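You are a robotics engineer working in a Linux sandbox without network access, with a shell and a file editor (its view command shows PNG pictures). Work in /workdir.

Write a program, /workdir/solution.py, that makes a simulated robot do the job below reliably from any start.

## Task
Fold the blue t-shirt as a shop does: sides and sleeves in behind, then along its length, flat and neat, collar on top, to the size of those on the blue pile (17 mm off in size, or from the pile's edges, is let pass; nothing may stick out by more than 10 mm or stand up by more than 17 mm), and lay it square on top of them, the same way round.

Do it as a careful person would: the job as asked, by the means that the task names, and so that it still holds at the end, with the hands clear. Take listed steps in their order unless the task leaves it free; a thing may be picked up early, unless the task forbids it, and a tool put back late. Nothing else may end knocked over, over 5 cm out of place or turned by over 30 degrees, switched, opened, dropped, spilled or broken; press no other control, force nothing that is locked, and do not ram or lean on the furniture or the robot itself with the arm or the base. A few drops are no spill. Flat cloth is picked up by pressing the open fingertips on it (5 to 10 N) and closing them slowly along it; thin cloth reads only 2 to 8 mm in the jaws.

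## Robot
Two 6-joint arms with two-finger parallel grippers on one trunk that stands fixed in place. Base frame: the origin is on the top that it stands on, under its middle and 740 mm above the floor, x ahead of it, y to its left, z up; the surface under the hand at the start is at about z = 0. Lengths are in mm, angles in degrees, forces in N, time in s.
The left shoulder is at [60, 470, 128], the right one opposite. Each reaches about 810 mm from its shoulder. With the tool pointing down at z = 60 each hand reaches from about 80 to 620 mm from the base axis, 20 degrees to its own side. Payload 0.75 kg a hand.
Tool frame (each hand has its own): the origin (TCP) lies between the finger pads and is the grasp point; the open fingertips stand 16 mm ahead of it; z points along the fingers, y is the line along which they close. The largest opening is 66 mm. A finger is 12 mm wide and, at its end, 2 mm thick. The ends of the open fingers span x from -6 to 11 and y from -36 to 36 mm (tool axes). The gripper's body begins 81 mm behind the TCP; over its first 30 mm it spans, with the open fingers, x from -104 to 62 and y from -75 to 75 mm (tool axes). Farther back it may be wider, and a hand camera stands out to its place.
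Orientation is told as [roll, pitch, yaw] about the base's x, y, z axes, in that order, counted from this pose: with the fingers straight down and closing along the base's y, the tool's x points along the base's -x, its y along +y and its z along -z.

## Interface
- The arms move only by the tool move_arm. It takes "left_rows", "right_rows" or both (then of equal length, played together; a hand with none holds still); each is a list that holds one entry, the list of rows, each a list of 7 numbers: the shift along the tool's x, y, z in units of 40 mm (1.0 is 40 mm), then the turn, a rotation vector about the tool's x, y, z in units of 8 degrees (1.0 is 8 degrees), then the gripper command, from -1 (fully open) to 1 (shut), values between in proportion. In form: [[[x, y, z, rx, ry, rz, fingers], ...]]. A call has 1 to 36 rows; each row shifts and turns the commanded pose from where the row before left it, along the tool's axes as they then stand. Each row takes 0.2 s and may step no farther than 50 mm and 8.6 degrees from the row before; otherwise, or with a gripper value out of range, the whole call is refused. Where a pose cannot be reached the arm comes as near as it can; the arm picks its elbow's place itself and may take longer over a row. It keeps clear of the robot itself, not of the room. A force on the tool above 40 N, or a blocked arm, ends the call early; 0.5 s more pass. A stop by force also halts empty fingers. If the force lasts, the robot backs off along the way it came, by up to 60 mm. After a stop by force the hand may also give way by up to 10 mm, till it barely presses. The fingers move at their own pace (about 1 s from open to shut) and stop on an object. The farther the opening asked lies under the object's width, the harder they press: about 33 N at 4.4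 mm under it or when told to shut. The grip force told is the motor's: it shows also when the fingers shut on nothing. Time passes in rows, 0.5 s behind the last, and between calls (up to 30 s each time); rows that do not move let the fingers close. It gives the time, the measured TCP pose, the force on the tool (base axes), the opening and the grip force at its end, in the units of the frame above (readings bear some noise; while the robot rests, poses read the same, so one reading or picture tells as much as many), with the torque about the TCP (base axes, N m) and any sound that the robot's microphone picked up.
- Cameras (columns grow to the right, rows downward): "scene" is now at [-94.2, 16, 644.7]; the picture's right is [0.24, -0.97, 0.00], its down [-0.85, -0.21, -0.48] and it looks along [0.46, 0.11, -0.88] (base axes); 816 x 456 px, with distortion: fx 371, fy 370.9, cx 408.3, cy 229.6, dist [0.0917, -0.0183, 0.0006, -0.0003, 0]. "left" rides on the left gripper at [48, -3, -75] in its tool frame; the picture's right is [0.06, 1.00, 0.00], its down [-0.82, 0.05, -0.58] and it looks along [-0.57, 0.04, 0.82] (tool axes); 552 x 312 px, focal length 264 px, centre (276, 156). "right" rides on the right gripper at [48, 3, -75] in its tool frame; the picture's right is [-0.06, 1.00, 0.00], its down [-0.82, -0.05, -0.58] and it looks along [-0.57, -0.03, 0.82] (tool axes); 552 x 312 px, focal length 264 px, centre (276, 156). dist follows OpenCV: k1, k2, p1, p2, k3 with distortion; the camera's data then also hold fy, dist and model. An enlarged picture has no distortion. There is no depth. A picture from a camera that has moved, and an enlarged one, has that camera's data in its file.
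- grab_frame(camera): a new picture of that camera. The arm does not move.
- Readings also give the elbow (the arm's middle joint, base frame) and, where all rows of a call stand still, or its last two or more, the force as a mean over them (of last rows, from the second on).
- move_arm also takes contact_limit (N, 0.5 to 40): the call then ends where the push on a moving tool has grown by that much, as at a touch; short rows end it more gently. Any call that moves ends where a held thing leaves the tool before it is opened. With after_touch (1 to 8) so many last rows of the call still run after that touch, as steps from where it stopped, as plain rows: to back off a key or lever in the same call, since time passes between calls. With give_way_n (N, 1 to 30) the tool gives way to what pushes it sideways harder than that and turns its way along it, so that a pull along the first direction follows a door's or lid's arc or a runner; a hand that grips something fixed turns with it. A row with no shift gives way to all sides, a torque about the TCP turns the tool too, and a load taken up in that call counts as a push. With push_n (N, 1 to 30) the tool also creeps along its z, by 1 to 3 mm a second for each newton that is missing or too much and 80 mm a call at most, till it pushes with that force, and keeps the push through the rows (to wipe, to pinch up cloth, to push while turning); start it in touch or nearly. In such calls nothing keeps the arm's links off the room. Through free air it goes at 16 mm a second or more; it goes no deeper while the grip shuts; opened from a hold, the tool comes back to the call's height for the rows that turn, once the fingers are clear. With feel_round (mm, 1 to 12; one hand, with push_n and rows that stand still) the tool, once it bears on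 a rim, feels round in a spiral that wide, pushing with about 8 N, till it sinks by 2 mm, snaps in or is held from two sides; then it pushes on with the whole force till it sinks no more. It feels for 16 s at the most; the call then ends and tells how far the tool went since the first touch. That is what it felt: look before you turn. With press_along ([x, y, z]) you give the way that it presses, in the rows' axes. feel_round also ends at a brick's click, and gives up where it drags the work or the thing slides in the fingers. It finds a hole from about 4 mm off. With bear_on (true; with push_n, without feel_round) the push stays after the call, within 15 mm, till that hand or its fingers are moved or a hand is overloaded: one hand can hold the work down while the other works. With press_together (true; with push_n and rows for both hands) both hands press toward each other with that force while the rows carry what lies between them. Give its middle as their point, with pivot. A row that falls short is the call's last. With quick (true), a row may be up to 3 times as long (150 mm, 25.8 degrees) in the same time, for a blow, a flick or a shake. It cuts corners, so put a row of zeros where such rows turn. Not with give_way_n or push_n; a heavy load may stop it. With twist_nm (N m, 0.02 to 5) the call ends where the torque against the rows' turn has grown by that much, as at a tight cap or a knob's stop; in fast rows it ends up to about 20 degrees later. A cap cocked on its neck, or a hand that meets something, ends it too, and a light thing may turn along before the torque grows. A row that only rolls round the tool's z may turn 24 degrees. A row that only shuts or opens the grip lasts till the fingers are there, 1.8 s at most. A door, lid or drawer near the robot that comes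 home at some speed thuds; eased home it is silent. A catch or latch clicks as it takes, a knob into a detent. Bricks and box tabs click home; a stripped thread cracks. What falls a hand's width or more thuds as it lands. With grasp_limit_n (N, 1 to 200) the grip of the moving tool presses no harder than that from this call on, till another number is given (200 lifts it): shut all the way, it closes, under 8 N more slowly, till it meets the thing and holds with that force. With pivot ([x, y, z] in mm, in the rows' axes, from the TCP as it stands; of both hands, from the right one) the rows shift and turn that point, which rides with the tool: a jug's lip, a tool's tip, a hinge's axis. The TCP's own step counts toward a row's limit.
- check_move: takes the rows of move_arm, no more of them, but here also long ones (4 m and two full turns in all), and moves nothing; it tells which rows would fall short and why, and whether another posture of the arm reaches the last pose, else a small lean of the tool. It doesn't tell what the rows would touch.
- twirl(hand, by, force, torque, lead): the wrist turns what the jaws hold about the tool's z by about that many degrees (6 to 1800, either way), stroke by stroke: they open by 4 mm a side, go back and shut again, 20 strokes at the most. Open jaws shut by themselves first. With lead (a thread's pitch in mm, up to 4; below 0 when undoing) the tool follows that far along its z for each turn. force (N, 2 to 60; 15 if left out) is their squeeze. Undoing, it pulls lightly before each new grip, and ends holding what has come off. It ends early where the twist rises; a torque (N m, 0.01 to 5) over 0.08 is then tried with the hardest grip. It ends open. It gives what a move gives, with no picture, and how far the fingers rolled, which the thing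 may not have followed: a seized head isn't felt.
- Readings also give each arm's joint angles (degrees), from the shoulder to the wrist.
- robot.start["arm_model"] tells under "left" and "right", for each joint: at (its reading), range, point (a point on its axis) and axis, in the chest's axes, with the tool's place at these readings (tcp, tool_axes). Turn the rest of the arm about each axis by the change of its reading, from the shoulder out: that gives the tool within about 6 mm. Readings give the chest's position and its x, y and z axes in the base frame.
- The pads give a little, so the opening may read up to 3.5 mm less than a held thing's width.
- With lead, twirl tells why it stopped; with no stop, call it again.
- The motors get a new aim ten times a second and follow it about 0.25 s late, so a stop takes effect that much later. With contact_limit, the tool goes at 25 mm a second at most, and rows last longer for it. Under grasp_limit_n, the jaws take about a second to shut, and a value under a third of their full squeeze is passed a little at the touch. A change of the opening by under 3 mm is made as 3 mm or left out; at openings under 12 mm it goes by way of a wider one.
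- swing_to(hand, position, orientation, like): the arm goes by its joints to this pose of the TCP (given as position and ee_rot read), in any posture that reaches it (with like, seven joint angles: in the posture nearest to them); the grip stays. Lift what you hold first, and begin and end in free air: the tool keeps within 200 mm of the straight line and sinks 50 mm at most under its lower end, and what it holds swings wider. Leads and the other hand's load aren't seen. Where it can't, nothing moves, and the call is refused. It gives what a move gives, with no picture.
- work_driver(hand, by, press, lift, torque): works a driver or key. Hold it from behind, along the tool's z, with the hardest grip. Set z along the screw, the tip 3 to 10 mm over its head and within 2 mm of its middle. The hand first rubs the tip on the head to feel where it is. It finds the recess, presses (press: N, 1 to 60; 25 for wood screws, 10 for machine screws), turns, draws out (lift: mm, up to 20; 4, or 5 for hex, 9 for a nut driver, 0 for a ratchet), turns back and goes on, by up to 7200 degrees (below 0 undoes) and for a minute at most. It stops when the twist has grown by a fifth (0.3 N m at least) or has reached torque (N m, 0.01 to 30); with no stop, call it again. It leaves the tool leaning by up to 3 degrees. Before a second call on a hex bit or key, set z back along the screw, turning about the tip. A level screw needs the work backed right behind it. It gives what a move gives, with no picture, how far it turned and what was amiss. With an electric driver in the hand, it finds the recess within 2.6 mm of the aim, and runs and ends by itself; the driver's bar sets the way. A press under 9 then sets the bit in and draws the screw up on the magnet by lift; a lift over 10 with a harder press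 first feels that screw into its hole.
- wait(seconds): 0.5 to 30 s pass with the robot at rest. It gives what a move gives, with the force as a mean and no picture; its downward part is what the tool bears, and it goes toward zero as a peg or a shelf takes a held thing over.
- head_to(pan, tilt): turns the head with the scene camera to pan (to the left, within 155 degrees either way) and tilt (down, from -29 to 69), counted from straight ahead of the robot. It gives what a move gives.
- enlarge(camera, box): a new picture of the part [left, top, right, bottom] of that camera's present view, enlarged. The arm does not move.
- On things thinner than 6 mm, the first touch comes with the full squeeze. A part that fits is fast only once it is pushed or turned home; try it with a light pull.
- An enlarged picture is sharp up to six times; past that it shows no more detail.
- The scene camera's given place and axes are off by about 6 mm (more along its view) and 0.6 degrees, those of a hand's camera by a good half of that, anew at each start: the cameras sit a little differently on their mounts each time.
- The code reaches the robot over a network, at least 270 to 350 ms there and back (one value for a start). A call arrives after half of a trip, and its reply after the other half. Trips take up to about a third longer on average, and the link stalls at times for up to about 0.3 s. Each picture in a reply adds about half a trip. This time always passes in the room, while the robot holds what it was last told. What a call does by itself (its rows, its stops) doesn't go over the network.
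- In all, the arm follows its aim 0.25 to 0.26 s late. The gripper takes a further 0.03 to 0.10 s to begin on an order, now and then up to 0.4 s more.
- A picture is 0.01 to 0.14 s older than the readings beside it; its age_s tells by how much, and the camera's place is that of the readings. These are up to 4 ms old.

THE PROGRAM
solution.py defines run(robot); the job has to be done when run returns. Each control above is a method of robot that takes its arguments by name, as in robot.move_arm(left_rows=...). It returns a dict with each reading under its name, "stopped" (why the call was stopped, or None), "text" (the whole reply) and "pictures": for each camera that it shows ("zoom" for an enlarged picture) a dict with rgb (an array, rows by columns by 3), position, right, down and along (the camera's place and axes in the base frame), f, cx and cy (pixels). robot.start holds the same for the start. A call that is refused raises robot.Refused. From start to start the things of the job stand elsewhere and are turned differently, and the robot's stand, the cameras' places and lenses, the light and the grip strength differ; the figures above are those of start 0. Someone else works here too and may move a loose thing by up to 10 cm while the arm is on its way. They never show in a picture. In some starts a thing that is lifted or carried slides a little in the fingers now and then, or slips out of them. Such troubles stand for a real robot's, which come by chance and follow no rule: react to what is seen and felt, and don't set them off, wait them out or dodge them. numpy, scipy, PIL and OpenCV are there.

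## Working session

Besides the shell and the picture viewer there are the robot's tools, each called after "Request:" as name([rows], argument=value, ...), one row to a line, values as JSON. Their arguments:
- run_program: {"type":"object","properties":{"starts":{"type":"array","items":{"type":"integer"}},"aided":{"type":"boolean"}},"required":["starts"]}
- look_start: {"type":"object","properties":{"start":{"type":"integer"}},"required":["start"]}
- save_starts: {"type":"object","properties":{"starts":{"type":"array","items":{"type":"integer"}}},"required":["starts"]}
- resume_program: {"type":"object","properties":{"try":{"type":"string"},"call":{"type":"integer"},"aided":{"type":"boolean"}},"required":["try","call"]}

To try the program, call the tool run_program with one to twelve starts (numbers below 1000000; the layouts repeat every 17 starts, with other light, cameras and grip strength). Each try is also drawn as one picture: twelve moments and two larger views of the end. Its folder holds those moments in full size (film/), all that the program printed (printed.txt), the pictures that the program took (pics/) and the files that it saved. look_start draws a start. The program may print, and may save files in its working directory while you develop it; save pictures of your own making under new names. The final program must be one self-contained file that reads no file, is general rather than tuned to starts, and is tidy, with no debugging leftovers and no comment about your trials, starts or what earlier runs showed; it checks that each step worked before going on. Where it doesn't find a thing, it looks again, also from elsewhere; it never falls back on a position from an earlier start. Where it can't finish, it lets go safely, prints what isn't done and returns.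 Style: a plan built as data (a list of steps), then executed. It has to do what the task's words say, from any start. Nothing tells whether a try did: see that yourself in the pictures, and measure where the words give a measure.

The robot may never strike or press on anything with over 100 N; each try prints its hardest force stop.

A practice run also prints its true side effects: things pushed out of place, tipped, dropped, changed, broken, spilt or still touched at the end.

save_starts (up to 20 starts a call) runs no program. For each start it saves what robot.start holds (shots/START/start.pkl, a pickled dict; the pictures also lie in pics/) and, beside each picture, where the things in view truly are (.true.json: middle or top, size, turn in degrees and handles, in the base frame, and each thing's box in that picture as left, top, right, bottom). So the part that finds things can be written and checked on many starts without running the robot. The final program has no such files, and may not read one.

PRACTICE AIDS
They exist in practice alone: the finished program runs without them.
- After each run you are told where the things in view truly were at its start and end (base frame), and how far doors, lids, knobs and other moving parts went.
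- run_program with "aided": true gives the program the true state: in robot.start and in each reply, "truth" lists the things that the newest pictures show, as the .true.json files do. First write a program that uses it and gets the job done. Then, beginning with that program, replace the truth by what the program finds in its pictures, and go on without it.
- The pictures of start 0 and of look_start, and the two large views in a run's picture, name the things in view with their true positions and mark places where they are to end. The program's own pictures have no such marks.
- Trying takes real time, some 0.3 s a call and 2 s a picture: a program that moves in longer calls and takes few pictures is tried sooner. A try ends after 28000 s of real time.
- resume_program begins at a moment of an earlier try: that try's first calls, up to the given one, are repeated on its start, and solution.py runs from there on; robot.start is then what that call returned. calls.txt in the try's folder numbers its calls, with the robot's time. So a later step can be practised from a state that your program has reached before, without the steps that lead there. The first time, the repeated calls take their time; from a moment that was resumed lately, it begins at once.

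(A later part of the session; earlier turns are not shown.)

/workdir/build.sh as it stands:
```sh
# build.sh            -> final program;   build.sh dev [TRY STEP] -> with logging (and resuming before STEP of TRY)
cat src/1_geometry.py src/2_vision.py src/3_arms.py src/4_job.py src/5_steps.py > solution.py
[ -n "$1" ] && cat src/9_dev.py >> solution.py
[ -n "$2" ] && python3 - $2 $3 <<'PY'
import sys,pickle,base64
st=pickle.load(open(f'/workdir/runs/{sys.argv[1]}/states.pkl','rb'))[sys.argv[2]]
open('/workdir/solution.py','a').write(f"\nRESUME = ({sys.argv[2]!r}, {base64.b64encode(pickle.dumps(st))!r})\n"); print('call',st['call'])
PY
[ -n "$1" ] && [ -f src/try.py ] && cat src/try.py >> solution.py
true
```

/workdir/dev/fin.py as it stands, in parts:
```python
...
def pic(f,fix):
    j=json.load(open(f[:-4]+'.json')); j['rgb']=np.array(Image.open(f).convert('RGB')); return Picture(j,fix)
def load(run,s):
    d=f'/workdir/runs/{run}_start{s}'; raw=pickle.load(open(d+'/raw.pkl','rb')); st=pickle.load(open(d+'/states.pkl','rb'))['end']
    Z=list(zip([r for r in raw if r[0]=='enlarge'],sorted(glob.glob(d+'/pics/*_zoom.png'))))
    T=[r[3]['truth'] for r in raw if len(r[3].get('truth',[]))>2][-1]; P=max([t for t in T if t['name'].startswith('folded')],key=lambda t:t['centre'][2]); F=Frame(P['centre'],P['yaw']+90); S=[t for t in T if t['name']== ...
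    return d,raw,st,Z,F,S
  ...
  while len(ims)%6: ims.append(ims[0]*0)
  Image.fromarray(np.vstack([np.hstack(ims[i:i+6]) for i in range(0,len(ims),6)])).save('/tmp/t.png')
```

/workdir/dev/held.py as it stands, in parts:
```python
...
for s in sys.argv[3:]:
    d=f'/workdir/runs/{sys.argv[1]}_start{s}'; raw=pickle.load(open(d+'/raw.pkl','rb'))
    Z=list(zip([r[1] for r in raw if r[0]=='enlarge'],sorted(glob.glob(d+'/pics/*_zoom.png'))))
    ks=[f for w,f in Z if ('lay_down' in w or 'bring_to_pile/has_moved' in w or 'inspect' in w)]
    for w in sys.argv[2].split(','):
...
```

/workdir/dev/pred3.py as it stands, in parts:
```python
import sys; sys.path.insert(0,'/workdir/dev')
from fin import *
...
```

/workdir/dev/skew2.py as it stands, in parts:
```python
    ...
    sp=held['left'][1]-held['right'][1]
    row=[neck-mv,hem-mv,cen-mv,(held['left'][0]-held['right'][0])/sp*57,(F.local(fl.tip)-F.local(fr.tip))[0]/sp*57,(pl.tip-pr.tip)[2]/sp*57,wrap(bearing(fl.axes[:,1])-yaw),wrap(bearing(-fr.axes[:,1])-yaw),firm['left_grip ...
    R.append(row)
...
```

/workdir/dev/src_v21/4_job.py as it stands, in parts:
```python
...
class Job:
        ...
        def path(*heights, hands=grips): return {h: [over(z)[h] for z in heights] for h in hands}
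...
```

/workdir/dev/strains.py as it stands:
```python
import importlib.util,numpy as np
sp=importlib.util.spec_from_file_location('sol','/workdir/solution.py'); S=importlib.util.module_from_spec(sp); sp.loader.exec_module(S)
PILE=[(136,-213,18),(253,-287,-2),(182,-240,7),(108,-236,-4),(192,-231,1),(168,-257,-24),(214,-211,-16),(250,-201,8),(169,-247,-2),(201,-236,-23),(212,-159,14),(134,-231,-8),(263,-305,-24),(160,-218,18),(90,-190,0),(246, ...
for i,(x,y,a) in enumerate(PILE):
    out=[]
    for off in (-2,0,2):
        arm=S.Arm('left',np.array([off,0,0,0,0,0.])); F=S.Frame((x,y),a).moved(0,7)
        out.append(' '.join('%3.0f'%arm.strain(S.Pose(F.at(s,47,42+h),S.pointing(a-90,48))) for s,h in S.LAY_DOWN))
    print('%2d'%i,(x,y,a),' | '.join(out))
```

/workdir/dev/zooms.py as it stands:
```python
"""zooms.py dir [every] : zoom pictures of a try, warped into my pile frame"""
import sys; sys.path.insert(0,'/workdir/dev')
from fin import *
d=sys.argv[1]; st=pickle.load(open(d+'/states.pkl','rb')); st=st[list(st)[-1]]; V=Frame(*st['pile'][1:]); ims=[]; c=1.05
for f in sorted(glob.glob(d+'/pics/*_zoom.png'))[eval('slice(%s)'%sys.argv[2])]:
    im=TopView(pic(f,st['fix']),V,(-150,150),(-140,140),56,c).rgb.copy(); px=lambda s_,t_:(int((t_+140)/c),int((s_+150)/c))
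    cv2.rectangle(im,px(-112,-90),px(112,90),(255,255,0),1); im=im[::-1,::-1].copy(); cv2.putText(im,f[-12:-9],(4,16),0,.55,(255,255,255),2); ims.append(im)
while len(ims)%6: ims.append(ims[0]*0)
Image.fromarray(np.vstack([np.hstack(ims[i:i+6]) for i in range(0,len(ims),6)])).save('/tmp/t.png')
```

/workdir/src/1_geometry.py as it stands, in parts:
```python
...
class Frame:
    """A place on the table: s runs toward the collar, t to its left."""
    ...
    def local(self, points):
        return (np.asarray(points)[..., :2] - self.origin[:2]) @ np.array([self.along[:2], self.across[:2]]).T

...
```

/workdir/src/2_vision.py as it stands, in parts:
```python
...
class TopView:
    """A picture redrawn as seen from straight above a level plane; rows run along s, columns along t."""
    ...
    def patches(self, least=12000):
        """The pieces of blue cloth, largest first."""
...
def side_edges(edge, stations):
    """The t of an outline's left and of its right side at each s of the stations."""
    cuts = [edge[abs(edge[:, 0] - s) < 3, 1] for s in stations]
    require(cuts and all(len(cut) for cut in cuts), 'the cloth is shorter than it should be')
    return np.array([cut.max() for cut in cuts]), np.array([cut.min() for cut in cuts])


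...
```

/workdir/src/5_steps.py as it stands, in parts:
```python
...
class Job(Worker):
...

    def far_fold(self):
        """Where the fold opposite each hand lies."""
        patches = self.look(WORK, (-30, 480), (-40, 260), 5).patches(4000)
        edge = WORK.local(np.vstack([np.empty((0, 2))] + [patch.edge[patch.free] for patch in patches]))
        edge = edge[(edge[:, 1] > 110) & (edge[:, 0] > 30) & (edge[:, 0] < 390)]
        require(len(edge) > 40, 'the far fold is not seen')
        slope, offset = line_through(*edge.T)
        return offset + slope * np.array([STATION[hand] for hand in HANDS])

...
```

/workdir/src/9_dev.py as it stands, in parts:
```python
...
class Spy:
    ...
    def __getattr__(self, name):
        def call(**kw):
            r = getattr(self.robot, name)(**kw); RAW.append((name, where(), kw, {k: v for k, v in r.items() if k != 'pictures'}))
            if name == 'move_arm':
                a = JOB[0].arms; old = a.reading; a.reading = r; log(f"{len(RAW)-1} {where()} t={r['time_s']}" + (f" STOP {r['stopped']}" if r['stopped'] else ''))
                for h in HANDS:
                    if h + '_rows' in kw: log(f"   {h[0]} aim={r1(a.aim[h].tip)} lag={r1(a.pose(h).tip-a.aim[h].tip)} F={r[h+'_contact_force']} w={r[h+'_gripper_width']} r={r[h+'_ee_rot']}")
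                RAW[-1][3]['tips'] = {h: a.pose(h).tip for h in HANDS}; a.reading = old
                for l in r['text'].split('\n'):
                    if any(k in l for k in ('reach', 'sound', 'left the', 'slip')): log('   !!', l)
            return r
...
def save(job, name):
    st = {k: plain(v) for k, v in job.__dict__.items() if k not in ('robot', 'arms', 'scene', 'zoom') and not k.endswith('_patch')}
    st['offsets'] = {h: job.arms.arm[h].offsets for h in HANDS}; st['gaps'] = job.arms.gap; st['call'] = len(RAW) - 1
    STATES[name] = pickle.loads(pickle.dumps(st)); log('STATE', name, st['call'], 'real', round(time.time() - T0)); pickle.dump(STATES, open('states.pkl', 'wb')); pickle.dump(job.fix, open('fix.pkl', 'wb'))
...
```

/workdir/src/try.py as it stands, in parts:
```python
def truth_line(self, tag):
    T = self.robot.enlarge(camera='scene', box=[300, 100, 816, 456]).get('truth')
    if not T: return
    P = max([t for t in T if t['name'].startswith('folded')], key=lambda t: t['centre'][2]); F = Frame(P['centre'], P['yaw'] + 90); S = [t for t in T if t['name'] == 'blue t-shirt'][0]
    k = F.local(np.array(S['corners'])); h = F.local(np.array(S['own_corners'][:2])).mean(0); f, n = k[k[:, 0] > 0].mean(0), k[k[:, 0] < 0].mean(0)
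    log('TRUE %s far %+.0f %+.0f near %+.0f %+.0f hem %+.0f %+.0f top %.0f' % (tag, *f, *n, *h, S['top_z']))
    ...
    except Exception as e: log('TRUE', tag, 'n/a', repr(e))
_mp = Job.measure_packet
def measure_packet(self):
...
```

```bash
cd /workdir; grep -A1 "drag" runs/032_start141/log.txt | cut -c1-170; echo; grep -A1 "drag" runs/032_start136/log.txt | head -36 | cut -c1-170; python3 dev/zooms.py runs/032_start136 -12,None
```

```text
TRUE extra drag fold to left
122 overhead/drag/hover t=273.9
   r aim=[106.8, -229.6, 94.5] lag=[2.5, 1.9, 10.6] F=[-0.7, 0.5, 3.9] w=40.0 r=[0.6, -9.6, 152.2]
123 overhead/drag/press t=276.0
   r aim=[106.8, -229.6, 64.5] lag=[-0.5, 0.4, -1.1] F=[1.2, 0.5, 4.6] w=40.0 r=[2.0, -9.1, 151.8]
124 overhead/drag/press t=278.7
   r aim=[106.3, -229.2, 63.4] lag=[-0.3, 0.1, -6.1] F=[0.9, 1.4, 4.0] w=40.0 r=[1.7, -9.1, 151.6]
125 overhead/drag/press t=280.4
   r aim=[106.3, -229.2, 63.4] lag=[-0.4, -0.2, -7.6] F=[-0.4, 0.9, 4.9] w=40.0 r=[1.8, -9.1, 151.6]
126 overhead/drag/press t=282.1
   r aim=[106.3, -229.2, 63.4] lag=[-0.6, 0.1, -10.6] F=[0.7, 0.6, 4.1] w=40.0 r=[1.7, -9.1, 151.6]
127 overhead/drag/press t=283.7
   r aim=[106.3, -229.2, 63.4] lag=[-0.5, -0.2, -12.2] F=[0.5, 0.7, 3.5] w=40.0 r=[1.7, -9.1, 151.6]
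128 overhead/drag t=285.8
   r aim=[112.7, -214.5, 63.4] lag=[-4.3, -4.4, -15.8] F=[-3.4, -9.7, 3.8] w=39.8 r=[2.3, -9.0, 151.5]
129 overhead/drag/park t=289.0
   r aim=[340.0, -440.0, 220.0] lag=[-1.4, 4.1, -6.3] F=[-5.9, -0.2, -5.0] w=40.0 r=[2.4, -4.5, 88.0]

122 square_up/drag/hover t=265.8
   r aim=[175.5, -195.0, 94.0] lag=[1.3, 4.4, 6.9] F=[-0.4, 0.2, 4.4] w=39.6 r=[-3.2, 1.1, -163.0]
123 square_up/drag/press t=267.4
   r aim=[175.5, -195.0, 64.0] lag=[-0.6, -1.0, 0.0] F=[0.7, 0.2, 5.0] w=39.6 r=[-2.5, 1.2, -163.7]
124 square_up/drag/press t=270.1
   r aim=[174.9, -196.0, 64.0] lag=[-0.4, 0.7, -6.4] F=[0.4, 1.1, 4.5] w=39.6 r=[-2.6, 1.3, -163.7]
125 square_up/drag/press t=271.7
   r aim=[174.9, -196.0, 64.0] lag=[-0.1, 1.3, -9.3] F=[-0.3, 0.3, 4.1] w=39.6 r=[-2.6, 1.3, -163.7]
126 square_up/drag/press t=273.4
   r aim=[174.9, -196.0, 64.0] lag=[-0.3, 1.4, -12.4] F=[0.7, -0.2, 5.8] w=39.6 r=[-2.6, 1.3, -163.7]
127 square_up/drag/press t=275.1
   r aim=[174.9, -196.0, 64.0] lag=[-0.2, 1.5, -14.7] F=[-0.2, 0.9, 4.3] w=39.6 r=[-2.5, 1.3, -163.7]
128 square_up/drag t=276.4 STOP stopped in row 3 (right hand): the force on the tool passed its limit at 40 N (the readings are from after the stop); the commanded pose i
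   r aim=[171.5, -185.6, 64.0] lag=[3.4, -9.5, -15.0] F=[-2.1, -5.3, 1.4] w=39.2 r=[-2.3, 1.2, -163.5]
--
133 square_up/drag/hover t=287.2
   r aim=[175.5, -195.0, 94.0] lag=[-0.1, 2.4, 3.6] F=[0.3, 0.4, 5.0] w=39.2 r=[-3.3, 1.3, -164.3]
134 square_up/drag/press t=288.8
   r aim=[175.5, -195.0, 64.0] lag=[-0.1, 0.4, 0.6] F=[-0.5, 0.8, 4.3] w=39.2 r=[-2.6, 0.9, -162.7]
135 square_up/drag/press t=291.5
   r aim=[175.5, -194.6, 64.6] lag=[0.1, 0.0, -3.3] F=[-1.0, 0.9, 4.7] w=39.2 r=[-2.6, 1.0, -162.7]
136 square_up/drag/press t=293.2
   r aim=[175.5, -194.6, 64.6] lag=[0.6, 0.3, -5.7] F=[0.4, 1.8, 3.7] w=39.2 r=[-2.6, 0.9, -162.7]
137 square_up/drag/press t=294.8
   r aim=[175.5, -194.6, 64.6] lag=[0.6, 0.2, -7.5] F=[-0.1, 0.4, 5.5] w=39.2 r=[-2.6, 0.9, -162.7]
138 square_up/drag/press t=296.5
   r aim=[175.5, -194.6, 64.6] lag=[0.8, 0.1, -8.1] F=[0.4, -0.4, 6.5] w=39.2 r=[-2.6, 0.9, -162.7]
139 square_up/drag t=298.6
   r aim=[170.1, -178.4, 64.6] lag=[2.2, -5.9, -14.7] F=[-1.9, -9.6, 3.3] w=39.6 r=[-1.9, 0.4, -163.1]
140 square_up/drag/park t=302.8
   r aim=[340.0, -440.0, 220.0] lag=[-3.9, 4.2, -3.8] F=[-6.1, -0.5, -4.8] w=39.2 r=[-2.1, -2.1, 89.4]
--
143 square_up/drag/hover t=308.3
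   r aim=[175.5, -195.0, 94.0] lag=[-0.1, 6.7, 4.9] F=[-0.2, 0.9, 3.5] w=39.2 r=[-3.2, 1.4, -163.3]
144 square_up/drag/press t=310.0
   r aim=[175.5, -195.0, 64.0] lag=[-2.4, -0.5, -2.2] F=[-1.2, 0.6, 4.9] w=39.2 r=[-2.8, 1.1, -163.4]
```

View /workdir/runs/032_start141/film.png

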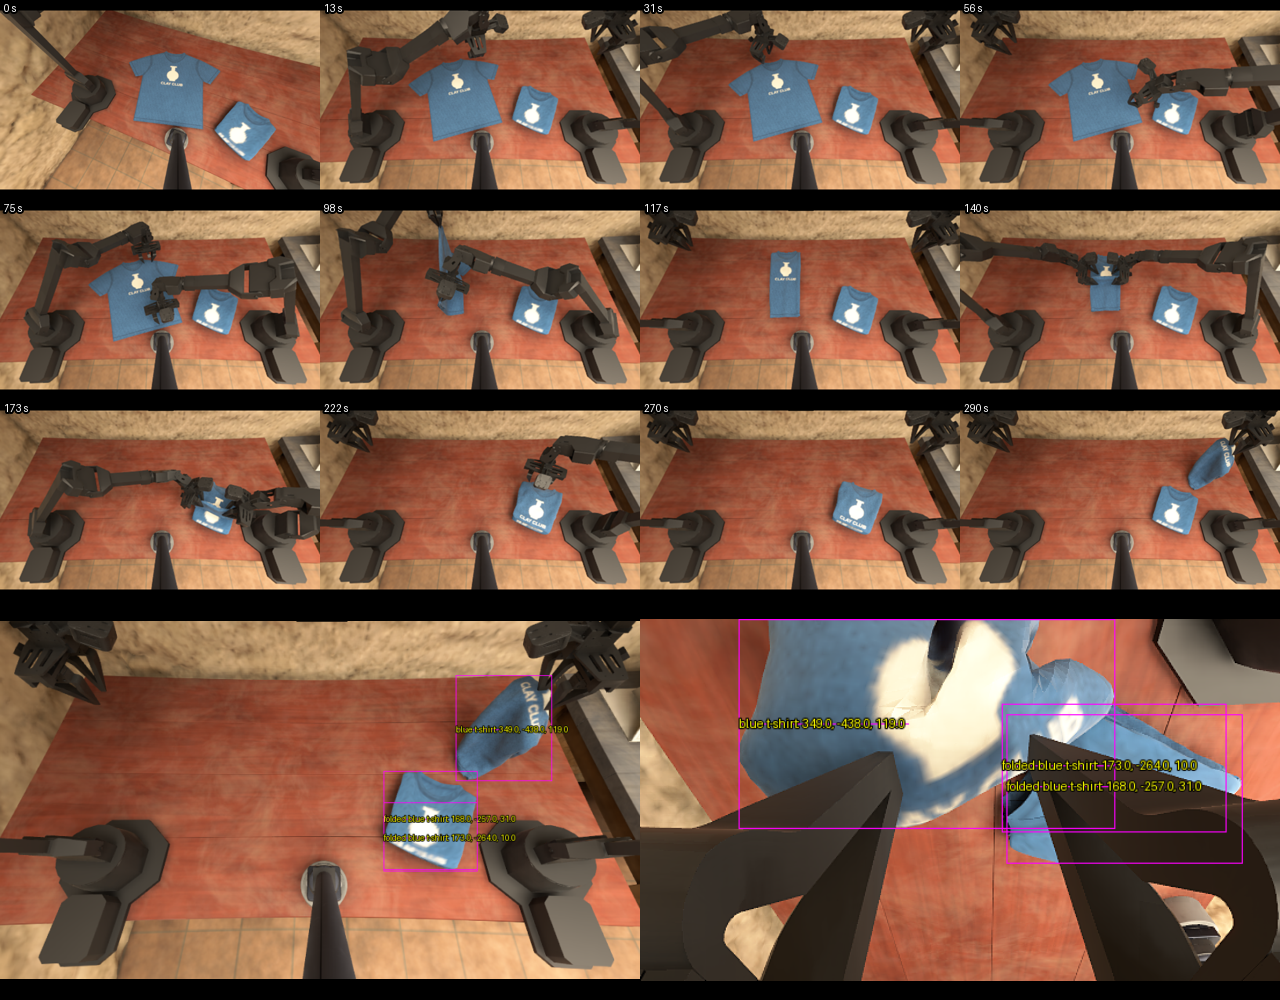

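```bash
cd /workdir; grep -A1 "drag t=" runs/032_start152/log.txt | head -3 | cut -c1-170;  grep -A1 "drag/press" runs/032_start152/log.txt | sed -n 7,12p | cut -c1-170; grep -A1 "drag t=" runs/032_start1{49,38,42,69,50,51}/log.txt | grep "r aim" | cut -c15-170; grep STATE runs/032_start150/log.txt; cat > dev/first.py <<'EOF'
"""first.py run starts: the first view after patting, in my pile frame"""
import sys; sys.path.insert(0,'/workdir/dev')
from fin import *
ims=[]; c=1.05
for s in sys.argv[2:]:
    d=f'/workdir/runs/{sys.argv[1]}_start{s}'; raw=pickle.load(open(d+'/raw.pkl','rb')); st=pickle.load(open(d+'/states.pkl','rb')); st=st[list(st)[-1]]; V=Frame(*st['pile'][1:])
    r,f=[(r,f) for r,f in zip([r for r in raw if r[0]=='enlarge'],sorted(glob.glob(d+'/pics/*_zoom.png'))) if 'measure_packet' in r[1]][0]
    im=TopView(pic(f,st['fix']),V,(-150,150),(-140,140),58,c).rgb.copy(); px=lambda s_,t_:(int((t_+140)/c),int((s_+150)/c)); cv2.rectangle(im,px(-112,-90),px(112,90),(255,255,0),1); top=''
    T=r[3].get('truth')
    if T:
        P=max([t for t in T if t['name'].startswith('folded')],key=lambda t:t['centre'][2]); F=Frame(P['centre'],P['yaw']+90); S=[t for t in T if t['name']=='blue t-shirt'][0]; top=S['top_z']
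        for k,col in(('corners',(0,255,0)),('own_corners',(255,0,255))):
            for p in S[k]: cv2.circle(im,px(*F.local(np.array(p))),2,col,-1)
    im=im[::-1,::-1].copy(); cv2.putText(im,f"{s} L{int(s)%17} {top}",(4,16),0,.55,(255,255,255),2); ims.append(im)
while len(ims)%6: ims.append(ims[0]*0)
Image.fromarray(np.vstack([np.hstack(ims[i:i+6]) for i in range(0,len(ims),6)])).save('/tmp/t.png')
EOF
python3 dev/first.py 032 152 169 148 136 149 150 139 142 141 145 151 138
```

```text
147 square_up/drag t=284.8
   r aim=[121.1, -284.7, 63.9] lag=[-1.2, 2.2, -14.4] F=[2.1, 6.7, 4.5] w=39.5 r=[1.4, -2.1, -172.2]
--
145 square_up/drag/press t=281.1
   r aim=[120.5, -260.6, 63.9] lag=[-0.2, -1.1, -8.9] F=[0.7, 0.9, 4.2] w=39.8 r=[1.5, -2.0, -173.0]
146 square_up/drag/press t=282.8
   r aim=[120.5, -260.6, 63.9] lag=[-0.1, -0.6, -11.0] F=[0.6, 1.1, 4.1] w=39.7 r=[1.5, -2.0, -172.6]
--
152 square_up/drag/press t=295.1
149/log.txt-   r aim=[215.3, -210.9, 63.2] lag=[-2.6, 5.8, -11.7] F=[2.2, 9.5, 6.2] w=40.5 r=[1.4, 1.2, -163.3]
149/log.txt-   r aim=[76.6, -241.7, 65.1] lag=[5.4, 0.9, -13.2] F=[6.6, 5.8, 4.9] w=40.0 r=[2.4, -16.7, -164.6]
138/log.txt-   r aim=[246.2, -218.6, 63.0] lag=[0.8, -6.7, -10.9] F=[-3.1, -9.6, 6.8] w=39.9 r=[-4.3, 0.8, 9.9]
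138/log.txt-   r aim=[123.7, -230.7, 63.8] lag=[2.0, -6.8, -14.2] F=[-1.3, -11.2, 7.0] w=40.2 r=[-4.2, 3.1, 9.9]
142/log.txt-   r aim=[149.4, -177.4, 65.0] lag=[-0.8, -4.8, -15.1] F=[-3.2, -10.9, 6.6] w=39.8 r=[1.0, 0.5, -13.9]
169/log.txt-   r aim=[-18.7, -261.6, 69.4] lag=[2.5, 2.0, -12.3] F=[4.1, 2.3, 4.8] w=40.5 r=[-2.5, -41.1, -169.3]
169/log.txt-   r aim=[-21.0, -260.0, 68.7] lag=[1.6, 1.0, -12.2] F=[4.6, 5.0, 1.2] w=40.5 r=[-1.9, -41.2, -169.7]
169/log.txt-   r aim=[-23.0, -261.6, 67.8] lag=[2.7, 1.3, -11.3] F=[4.7, 5.3, 2.1] w=40.1 r=[-2.4, -41.5, -169.5]
150/log.txt-   r aim=[-1.8, -179.4, 70.1] lag=[4.9, 1.8, -15.6] F=[6.7, 5.9, 7.0] w=39.6 r=[0.1, -41.6, 177.2]
151/log.txt-   r aim=[320.7, -250.5, 61.8] lag=[-5.4, -1.9, -12.4] F=[-10.2, -6.4, 4.7] w=40.0 r=[-2.0, 2.8, 28.8]
STATE survey 0 real 0
STATE tune 3 real 9
STATE measure_pile 40 real 88
STATE pinch_side 41 real 90
STATE fold_sides 50 real 310
STATE measure_strip 67 real 671
STATE nudge_pile 68 real 673
STATE pinch_fold 69 real 675
STATE bring_to_pile 85 real 1131
STATE lay_down 92 real 1374
STATE pat 105 real 1823
STATE square_up 115 real 2270
STATE inspect 117 real 2273
STATE end 119 real 2276
```

View /tmp/t.png

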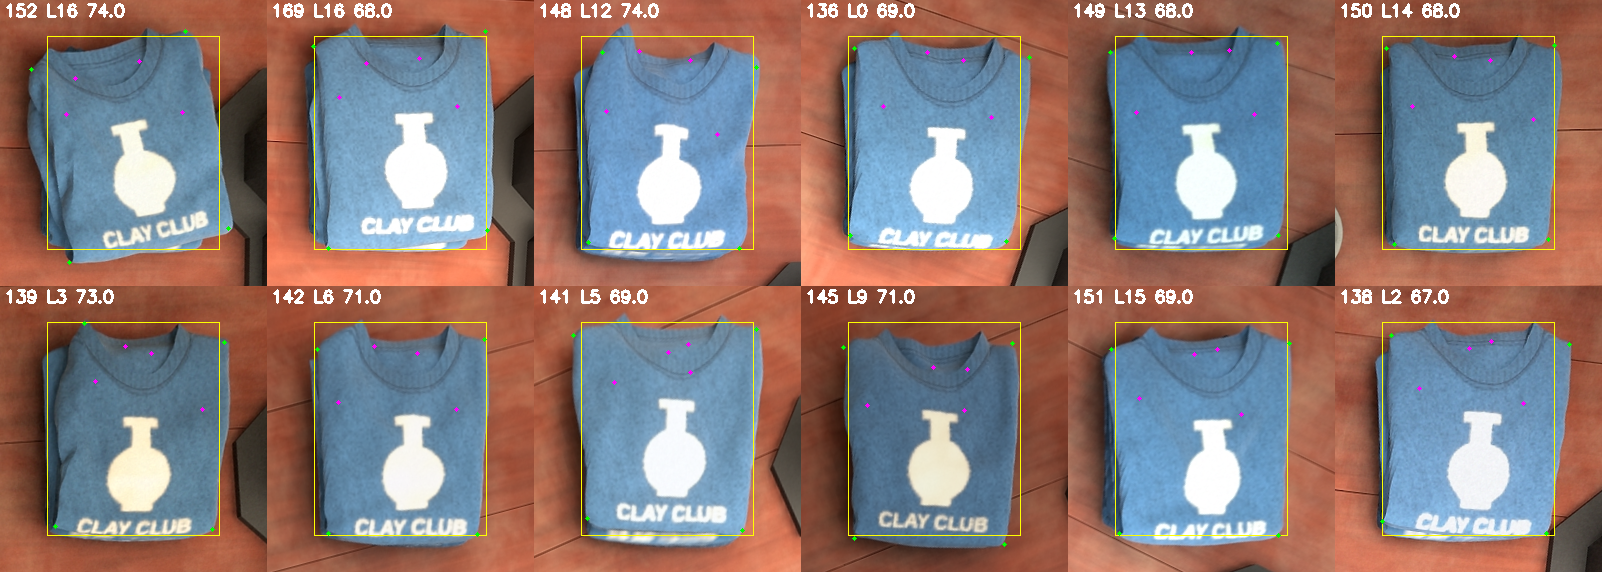

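```bash
cd /workdir; cat > dev/stages.py <<'EOF'
"""stages.py run starts: strip, hang, before left release, before right release"""
import sys; sys.path.insert(0,'/workdir/dev')
from fin import *
ims=[]
for s in sys.argv[2:]:
    d=f'/workdir/runs/{sys.argv[1]}_start{s}'; raw=pickle.load(open(d+'/raw.pkl','rb'))
    Z=list(zip([r[1] for r in raw if r[0]=='enlarge'],sorted(glob.glob(d+'/pics/*_zoom.png'))))
    for key,i in (('measure_strip',-1),('bring_to_pile/has_moved',-1),('lay_down',0),('lay_down',1)):
        f=[f for w,f in Z if key in w][i]; im=np.array(Image.open(f).convert('RGB'))[:,128:688]; im=cv2.resize(im,(400,324)); cv2.putText(im,s,(4,16),0,.55,(255,255,255),2); ims.append(im)
Image.fromarray(np.vstack([np.hstack(ims[i:i+4]) for i in range(0,len(ims),4)])).save('/tmp/t.png')
EOF
python3 dev/stages.py 032 152 139 148; awk '/STATE bring_to_pile/,/STATE pat/' runs/032_start152/log.txt | cut -c1-140
```

```text
STATE bring_to_pile 111 real 1034
112 bring_to_pile/carry_ridge/carry t=207.8
   l aim=[337.7, 131.2, 245.0] lag=[-6.0, -1.5, -21.9] F=[0.8, -3.9, -6.3] w=6.2 r=[-4.6, -48.1, -85.6]
   r aim=[339.3, 52.5, 245.0] lag=[-7.5, 3.7, -28.5] F=[-2.2, 0.6, -4.6] w=6.9 r=[-1.7, -34.6, 96.8]
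113 bring_to_pile/carry_ridge/carry/arrive t=209.1
   l aim=[337.7, 131.2, 245.0] lag=[-1.3, -1.0, -0.8] F=[0.3, -4.1, -6.0] w=6.2 r=[-2.6, -50.0, -86.6]
   r aim=[339.3, 52.5, 245.0] lag=[-4.5, 3.3, -4.2] F=[0.5, 4.9, -5.0] w=6.9 r=[-3.7, -36.2, 97.7]
114 bring_to_pile/carry_ridge/carry/arrive t=210.1
   r aim=[339.3, 52.5, 245.0] lag=[-1.1, 2.4, 2.5] F=[8.4, 14.9, 3.6] w=6.9 r=[-4.5, -37.1, 97.6]
116 bring_to_pile/carry_ridge/carry t=214.2
   l aim=[186.2, -203.9, 237.0] lag=[5.0, -1.5, 6.4] F=[-4.9, 12.1, -7.4] w=6.2 r=[-6.7, -48.5, -87.4]
   r aim=[188.4, -282.6, 237.0] lag=[2.1, -0.6, 8.3] F=[3.4, 8.9, 3.7] w=6.9 r=[-4.2, -38.9, 98.1]
117 bring_to_pile/carry_ridge/carry/arrive t=215.2
   l aim=[186.2, -203.9, 237.0] lag=[1.1, -2.9, -11.9] F=[6.2, -31.2, 6.4] w=6.2 r=[-9.7, -47.5, -85.9]
   r aim=[188.4, -282.6, 237.0] lag=[-1.7, -2.3, -0.3] F=[-0.7, 4.5, 2.5] w=6.9 r=[-3.1, -36.9, 97.7]
118 bring_to_pile/carry_ridge/carry/arrive t=216.2
   l aim=[186.2, -203.9, 237.0] lag=[0.2, -1.7, -7.7] F=[2.5, -14.6, -2.2] w=6.2 r=[-9.6, -47.7, -86.1]
STATE lay_down 119 real 1216
120 lay_down/carry_ridge/carry t=223.1
   l aim=[81.3, -207.8, 121.5] lag=[9.8, 1.6, 17.8] F=[-2.2, -0.6, -1.5] w=6.2 r=[-43.0, -55.4, -81.4]
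   r aim=[83.4, -286.5, 121.5] lag=[3.9, 1.6, 4.8] F=[1.4, 6.0, 6.2] w=6.9 r=[10.7, -26.2, 97.8]
121 lay_down/carry_ridge/carry/arrive t=224.4
   l aim=[81.3, -207.8, 121.5] lag=[4.0, 0.3, 3.2] F=[-1.7, 1.3, 0.4] w=6.2 r=[-45.2, -55.0, -80.5]
   r aim=[83.4, -286.5, 121.5] lag=[-0.0, -0.4, -2.6] F=[2.5, 7.9, 4.4] w=6.9 r=[10.7, -24.8, 99.2]
122 lay_down/carry_ridge/carry/arrive t=225.6
   l aim=[81.3, -207.8, 121.5] lag=[1.5, -0.4, -1.3] F=[-1.9, 3.6, -0.3] w=6.2 r=[-45.8, -54.4, -80.1]
124 lay_down/release/release t=227.4
   l aim=[82.8, -208.2, 120.2] lag=[-10.7, 1.6, -0.5] F=[-3.4, 10.4, 0.6] w=34.2 r=[-45.8, -54.2, -81.5]
125 lay_down/release/release t=229.1
   l aim=[118.8, -168.1, 176.5] lag=[-8.7, -2.4, -12.8] F=[5.2, -17.6, -1.1] w=34.2 r=[-46.3, -53.8, -81.1]
126 lay_down/park t=232.9
   l aim=[340.0, 440.0, 220.0] lag=[-5.6, 4.8, -0.1] F=[-6.2, 1.2, -3.5] w=34.2 r=[-1.1, -4.6, -89.9]
127 lay_down/carry_ridge/carry t=236.0
   r aim=[22.7, -297.2, 63.0] lag=[3.0, -3.3, -1.8] F=[2.5, 1.8, 5.6] w=6.9 r=[15.9, -16.2, 101.3]
128 lay_down/carry_ridge/carry/arrive t=237.0
   r aim=[22.7, -297.2, 63.0] lag=[-0.1, -2.1, -1.8] F=[2.8, -2.2, 3.7] w=6.9 r=[15.7, -16.4, 101.8]
130 lay_down/release/release t=238.7
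   r aim=[22.6, -299.3, 61.2] lag=[-1.4, 0.7, 0.3] F=[-2.2, 3.7, 2.2] w=29.8 r=[16.0, -16.7, 101.9]
131 lay_down/release/release t=240.7
   r aim=[-22.3, -300.6, 141.2] lag=[-1.0, -2.9, -5.0] F=[-2.0, 0.5, -4.8] w=29.9 r=[31.3, -20.1, 99.9]
132 lay_down/park t=243.3
   r aim=[340.0, -440.0, 220.0] lag=[-3.6, 1.3, -1.0] F=[-5.2, 0.1, -3.3] w=29.9 r=[2.2, 0.8, 94.2]
STATE pat 132 real 1630
```

View /tmp/t.png

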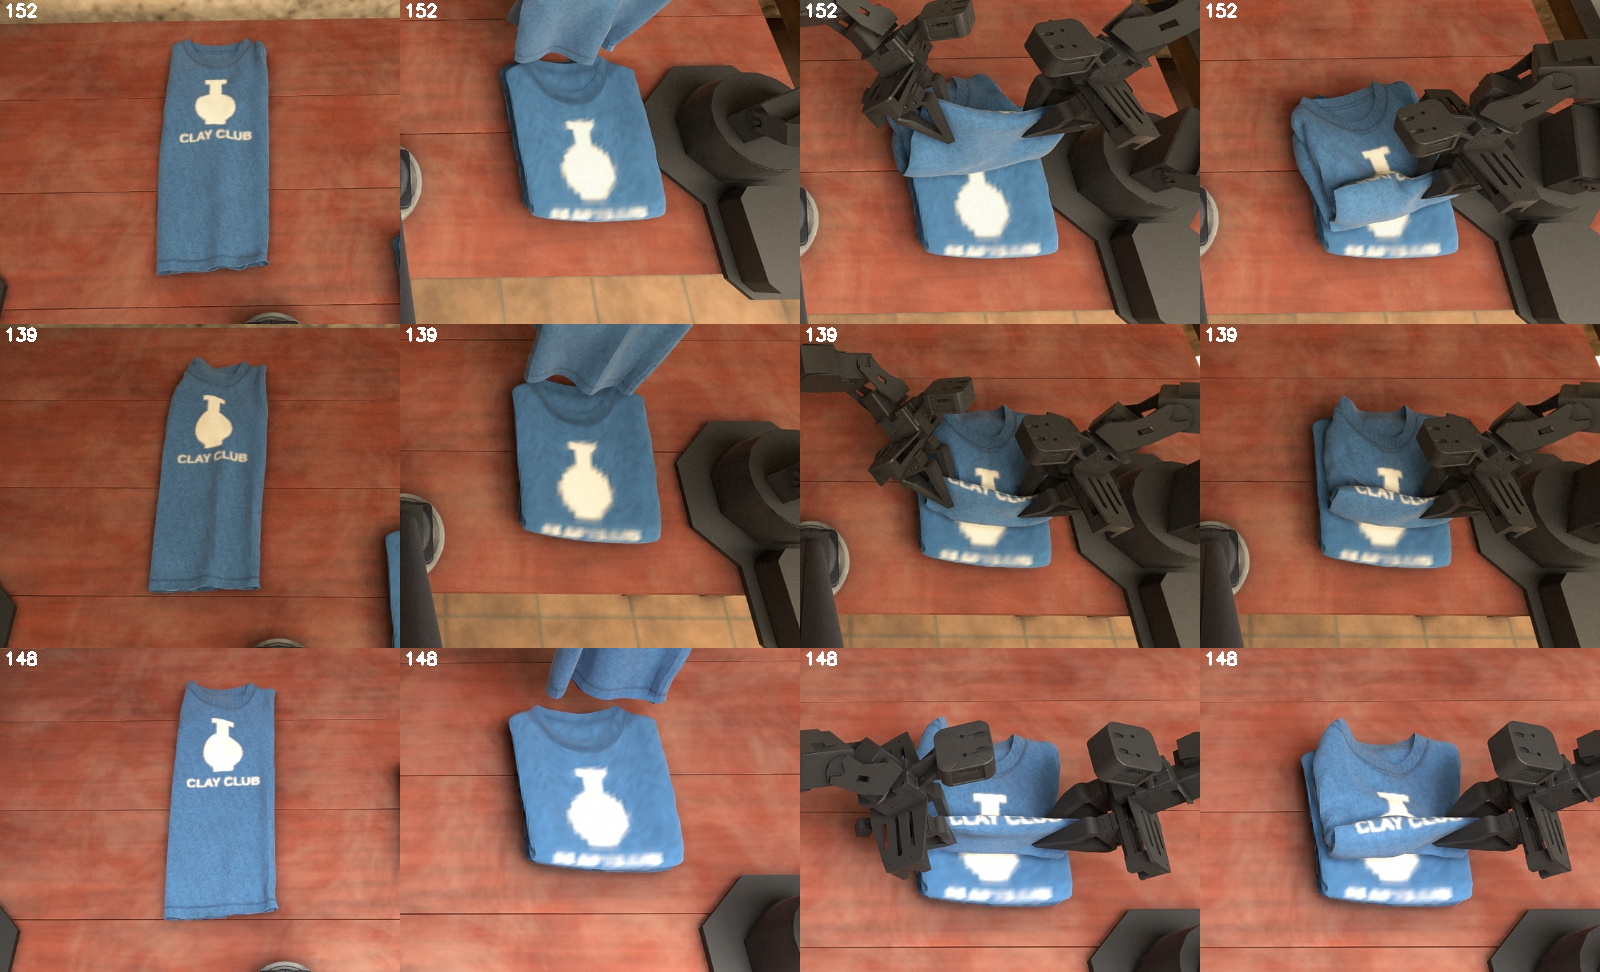

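```bash
cd /workdir; cat > dev/strips.py <<'EOF'
import sys; sys.path.insert(0,'/workdir/dev')
from fin import *
ims=[]
for run in sys.argv[1:]:
  for d in sorted(glob.glob(f'/workdir/runs/{run}_*/raw.pkl')):
    d=d[:-8]; s=d.split('start')[1]; raw=pickle.load(open(d+'/raw.pkl','rb')); st=pickle.load(open(d+'/states.pkl','rb')); st=st[list(st)[-1]]
    Z=list(zip([r for r in raw if r[0]=='enlarge'],sorted(glob.glob(d+'/pics/*_zoom.png')))); W=Frame((125,12),0); G=Frame(*st['strip'][1:3])
    r,f=[(r,f) for r,f in Z if 'measure_strip' in r[1]][0]; v=TopView(pic(f,st['fix']),G,(-10,470),(-110,110),4,1); e=G.local(v.patches()[0].edge); L,R=side_edges(e,[30,220,330,370,400])
    S=[t for t in r[3].get('truth',[]) if t['name']=='blue t-shirt']
    r2,f2=[(r,f) for r,f in Z if 'far_fold' in r[1]][0]; v2=TopView(pic(f2,st['fix']),W,(-30,480),(-40,260),5,1); e2=W.local(np.vstack([p.edge[p.free] for p in v2.patches(4000)])); ff=[e2[abs(e2[:,0]-x)<6,1].max(initial=0) for x in (40,220,330,370,400)]
    mend=sum(1 for r in raw if r[1].endswith('fold_sides/carry_side/carry'))>3
    print(s,'width',(L-R).round().astype(int),'left',L.round().astype(int),'| far fold',np.round(ff).astype(int),'mend' if mend else '    ','top',S and S[0]['top_z'],'sleeve',S and np.r_[G.local(np.array(S[0]['own_corners'][2])).round(),S[0]['own_corners'][2][2]])
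    if run==sys.argv[-1]:
        im=cv2.resize(v.rgb[::-1,::-1],None,fx=.6,fy=.6,interpolation=cv2.INTER_AREA).copy(); cv2.putText(im,s,(4,280),0,.5,(255,255,255),2); ims.append(im)
Image.fromarray(np.hstack(ims)).save('/tmp/t.png')
EOF
python3 dev/strips.py 024 032; sed -i 's/(76,-243,-2),(76,-235,6),(265,-285,-4)\]/(66,-262,1),(90,-236,-4),(84,-232,4),(80,-245,-3)]/' dev/strains.py; sh build.sh; python3 dev/strains.py | tail -5
```

```text
102 width [147 174 180 180 179] left [71 89 89 89 88] | far fold [154 168 169 168 167] mend top 22.0 sleeve [363.  60.  14.]
103 width [160 173 172 172 171] left [78 89 84 85 86] | far fold [154 165 164 165 166]      top 27.0 sleeve [347.  63.  11.]
104 width [157 174 178 180 179] left [77 87 88 90 90] | far fold [149 162 167 170 170]      top 21.0 sleeve [355.  57.   5.]
105 width [159 164 171 175 176] left [79 82 85 88 89] | far fold [155 159 162 165 166]      top 25.0 sleeve [354.  66.   6.]
107 width [154 176 179 177 175] left [74 90 89 87 85] | far fold [152 167 166 165 163]      top 24.0 sleeve [353.  62.  13.]
110 width [148 162 166 162 155] left [73 82 83 79 72] | far fold [169 172 173 170 159] mend top 27.0 sleeve [340.  51.   8.]
111 width [152 167 169 167 164] left [75 84 84 83 81] | far fold [149 160 164 163 162]      top 26.0 sleeve [355.  54.  11.]
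113 width [143 167 173 172 174] left [69 86 85 84 84] | far fold [153 173 175 175 175] mend top 23.0 sleeve [366.  64.   8.]
115 width [149 167 174 172 173] left [74 84 86 86 87] | far fold [149 160 163 164 165]      top 23.0 sleeve [351.  62.  15.]
116 width [149 172 176 177 177] left [73 89 87 87 87] | far fold [159 174 173 173 174] mend top 23.0 sleeve [369.  57.   6.]
117 width [146 172 177 178 179] left [71 88 88 87 88] | far fold [145 164 166 166 167]      top 23.0 sleeve [346.  63.   9.]
118 width [144 174 178 177 178] left [69 90 88 87 85] | far fold [145 168 172 174 175] mend top 26.0 sleeve [354.  60.  10.]
136 width [149 174 178 177 174] left [71 89 88 88 87] | far fold [150 168 171 173 173] mend top 24.0 sleeve [362.  59.   7.]
138 width [159 177 178 178 177] left [78 90 88 89 88] | far fold [153 166 167 168 168]      top 22.0 sleeve [351.  56.   7.]
139 width [159 169 170 161 147] left [78 85 85 80 69] | far fold [162 170 171 170 157] mend top 28.0 sleeve [362.  52.  13.]
141 width [149 172 180 181 181] left [72 87 89 90 91] | far fold [148 167 173 174 176]      top 24.0 sleeve [349.  59.   5.]
142 width [148 168 171 169 170] left [72 85 85 83 83] | far fold [153 170 174 173 172] mend top 26.0 sleeve [354.  62.   7.]
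145 width [149 167 175 174 169] left [71 84 87 87 85] | far fold [147 167 174 175 177] mend top 23.0 sleeve [354.  60.  15.]
148 width [159 165 164 163 161] left [78 83 82 81 78] | far fold [156 162 161 161 158]      top 27.0 sleeve [353.  64.   9.]
149 width [154 175 178 178 178] left [73 90 88 88 87] | far fold [155 168 170 172 171] mend top 23.0 sleeve [353.  62.   7.]
150 width [148 169 175 176 177] left [70 86 87 87 86] | far fold [154 169 171 173 172] mend top 22.0 sleeve [360.  58.   7.]
151 width [147 174 180 179 176] left [72 89 89 89 87] | far fold [146 167 171 171 171]      top 22.0 sleeve [347.  60.  13.]
152 width [158 174 173 170 166] left [78 88 86 84 82] | far fold [155 167 166 165 165]      top 23.0 sleeve [353.  54.  11.]
169 width [156 176 175 176 177] left [76 90 87 86 86] | far fold [152 166 164 164 164]      top 22.0 sleeve [353.  59.   7.]
16 (72, -223, 18)  15  25  36  42  62  75 |  19  30  42  49  73 109 |  23  36  47  55 106 150
17 (66, -262, 1)   3  14  23  30  49  61 |   7  18  30  36  60  99 |  12  25  36  43  98 138
18 (90, -236, -4)   0   0  10  15  30  39 |   0   6  15  19  37  48 |   0  10  20  26  48  62
19 (84, -232, 4)   0  10  18  23  41  51 |   3  14  23  30  49  63 |   7  18  30  36  60  93
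20 (80, -245, -3)   0   4  13  20  35  45 |   0   9  20  24  44  57 |   4  16  25  31  55  88
```

View /tmp/t.png

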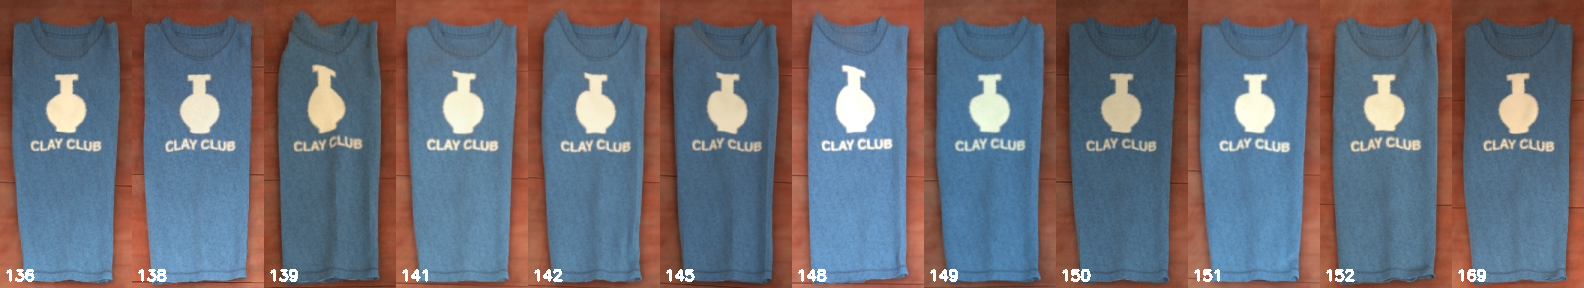

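```bash
cd /workdir; cat > dev/shoulder.py <<'EOF'
import sys; sys.path.insert(0,'/workdir/dev')
from fin import *
A=[]
for run in sys.argv[1:]:
  for d in sorted(glob.glob(f'/workdir/runs/{run}_*/raw.pkl')):
    d=d[:-8]; s=d.split('start')[1]; raw=pickle.load(open(d+'/raw.pkl','rb')); st=pickle.load(open(d+'/states.pkl','rb'))['fold_sides']
    Z=list(zip([r for r in raw if r[0]=='enlarge'],sorted(glob.glob(d+'/pics/*_zoom.png')))); W=Frame((125,12),0); SH=Frame(*st['shirt'][1:])
    r2,f2=[(r,f) for r,f in Z if 'far_fold' in r[1]][0]; v2=TopView(pic(f2,st['fix']),W,(-30,480),(-40,260),5,1); e2=W.local(np.vstack([p.edge[p.free] for p in v2.patches(4000)])); ff=[e2[abs(e2[:,0]-x)<6,1].max(initial=0) for x in (40,330,400)]
    P=[r[3] for r in raw if r[0]=='move_arm' and 'pinch_side' in r[1]]; pr=[r[3] for r in raw if r[0]=='move_arm' and 'pinch_side' in r[1] and r[1].endswith('press')][-1]
    C=[i for i,r in enumerate(raw) if r[0]=='move_arm' and r[1].endswith('fold_sides/carry_side/carry')]
    hang=raw[C[1]-1][3]['tips']; lay=raw[C[2]-1][3]['tips']; lay0=raw[C[1]][3]['tips']
    row=[*ff,*SH.local(pr['tips']['left']),*SH.local(P[-1]['tips']['left']),*SH.local(pr['tips']['right']),P[-1]['left_gripper_width'],W.local(hang['left'])[0]-W.local(hang['right'])[0],W.local(hang['left'])[1],hang['left'][2],W.local(lay0['left'])[1],lay0['left'][2],SH.yaw]; A.append(row)
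    print(run,s,'fold %3.0f %3.0f %3.0f | L %3.0f %3.0f -> %3.0f %3.0f R %3.0f %3.0f w %.1f | span %3.0f t %3.0f z %3.0f | lay %3.0f %3.0f yaw %3.0f'%tuple(row))
A=np.array(A); print(np.corrcoef(np.c_[A[:,2]-A[:,1],A].T)[[0,3]].round(2))
EOF
python3 dev/shoulder.py 024 031 032
```

```text
024 102 fold 154 169 167 | L 398 -87 -> 397 -89 R  18 -78 w 3.6 | span 377 t -26 z 367 | lay 189 187 yaw   7
024 103 fold 154 164 166 | L 408 -88 -> 407 -88 R  16 -77 w 3.9 | span 385 t -29 z 362 | lay 190 177 yaw   9
024 104 fold 149 167 170 | L 401 -87 -> 400 -88 R  16 -73 w 3.2 | span 379 t -29 z 363 | lay 191 191 yaw  13
024 105 fold 155 162 166 | L 406 -89 -> 407 -90 R  18 -72 w 3.3 | span 385 t -28 z 364 | lay 193 177 yaw  -5
024 107 fold 152 166 163 | L 402 -87 -> 401 -88 R  16 -76 w 3.6 | span 382 t -29 z 365 | lay 190 180 yaw  16
024 110 fold 169 173 159 | L 406 -85 -> 407 -85 R  16 -76 w 3.4 | span 385 t -27 z 368 | lay 193 173 yaw  -1
024 111 fold 149 164 162 | L 400 -89 -> 399 -90 R  16 -77 w 3.5 | span 379 t -31 z 363 | lay 192 189 yaw  16
024 113 fold 153 175 175 | L 399 -90 -> 399 -90 R  18 -77 w 3.5 | span 377 t -28 z 366 | lay 192 189 yaw  17
024 115 fold 149 163 165 | L 398 -86 -> 397 -87 R  18 -76 w 4.4 | span 375 t -24 z 377 | lay 190 177 yaw  21
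024 116 fold 159 173 174 | L 401 -88 -> 400 -89 R  16 -78 w 3.3 | span 378 t -28 z 366 | lay 192 188 yaw  25
024 117 fold 145 166 167 | L 399 -86 -> 398 -87 R  16 -79 w 3.5 | span 378 t -28 z 365 | lay 190 188 yaw  12
024 118 fold 145 172 175 | L 400 -87 -> 398 -89 R  18 -78 w 3.4 | span 377 t -30 z 362 | lay 191 189 yaw  22
031 136 fold 145 164 165 | L 399 -87 -> 397 -89 R  16 -77 w 3.2 | span 378 t -28 z 368 | lay 194 186 yaw   7
031 138 fold 152 171 173 | L 401 -87 -> 400 -89 R  18 -75 w 3.5 | span 379 t -28 z 366 | lay 190 189 yaw  14
031 139 fold 148 176 174 | L 406 -88 -> 405 -89 R  15 -76 w 3.2 | span 385 t -28 z 365 | lay 191 175 yaw  -5
031 141 fold 158 158 155 | L 402 -87 -> 402 -88 R  17 -78 w 3.6 | span 380 t -29 z 365 | lay 189 176 yaw  16
031 142 fold 151 171 170 | L 400 -88 -> 399 -89 R  18 -75 w 3.6 | span 378 t -26 z 371 | lay 192 183 yaw   5
031 145 fold 154 175 176 | L 401 -88 -> 400 -89 R  15 -78 w 3.6 | span 382 t -28 z 361 | lay 188 193 yaw  15
031 148 fold 158 167 162 | L 401 -89 -> 400 -90 R  15 -78 w 4.0 | span 380 t -30 z 363 | lay 191 186 yaw  17
031 149 fold 156 171 172 | L 401 -87 -> 399 -89 R  17 -80 w 3.3 | span 380 t -29 z 368 | lay 191 185 yaw  21
031 150 fold 159 171 172 | L 399 -88 -> 397 -89 R  17 -81 w 4.6 | span 377 t -29 z 363 | lay 191 191 yaw  25
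031 151 fold 154 173 175 | L 399 -86 -> 397 -86 R  17 -80 w 3.3 | span 377 t -29 z 362 | lay 192 188 yaw  12
031 152 fold 146 166 165 | L 400 -88 -> 399 -90 R  17 -78 w 3.4 | span 378 t -29 z 361 | lay 192 194 yaw  22
031 169 fold 141 172 178 | L 399 -87 -> 397 -87 R  16 -80 w 3.2 | span 377 t -29 z 360 | lay 192 189 yaw  22
032 136 fold 150 171 173 | L 399 -87 -> 398 -89 R  17 -77 w 3.2 | span 378 t -28 z 366 | lay 193 188 yaw   7
032 138 fold 153 167 168 | L 400 -87 -> 399 -89 R  19 -73 w 3.5 | span 375 t -27 z 369 | lay 191 188 yaw  14
032 139 fold 162 171 157 | L 405 -90 -> 404 -90 R  16 -76 w 3.0 | span 385 t -28 z 365 | lay 190 178 yaw  -5
032 141 fold 148 173 176 | L 402 -87 -> 401 -87 R  16 -78 w 3.5 | span 381 t -28 z 370 | lay 192 189 yaw  16
032 142 fold 153 174 172 | L 398 -85 -> 397 -86 R  18 -75 w 3.1 | span 375 t -28 z 369 | lay 191 186 yaw   5
032 145 fold 147 174 177 | L 402 -87 -> 401 -88 R  15 -79 w 3.6 | span 380 t -29 z 368 | lay 191 190 yaw  16
032 148 fold 156 161 158 | L 401 -89 -> 400 -89 R  19 -76 w 3.1 | span 376 t -28 z 364 | lay 187 189 yaw  17
032 149 fold 155 170 171 | L 401 -88 -> 399 -89 R  18 -77 w 3.3 | span 378 t -29 z 363 | lay 191 191 yaw  21
032 150 fold 154 171 172 | L 398 -88 -> 397 -90 R  17 -80 w 5.3 | span 377 t -28 z 362 | lay 193 191 yaw  25
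032 151 fold 146 171 171 | L 399 -86 -> 398 -87 R  16 -80 w 3.3 | span 376 t -29 z 366 | lay 194 185 yaw  12
032 152 fold 155 166 165 | L 400 -89 -> 399 -90 R  18 -78 w 3.4 | span 377 t -28 z 366 | lay 190 190 yaw  22
032 169 fold 152 164 164 | L 399 -87 -> 397 -88 R  19 -79 w 3.2 | span 377 t -29 z 367 | lay 190 187 yaw  22
[[ 1.   -0.67  0.    0.67 -0.39  0.13 -0.39 -0.08  0.21 -0.13  0.13 -0.4
  -0.12 -0.1   0.12  0.47  0.43]
 [ 0.67 -0.45  0.74  1.   -0.32  0.19 -0.31  0.06 -0.03 -0.24  0.05 -0.23
  -0.04 -0.08  0.29  0.49  0.22]]
```

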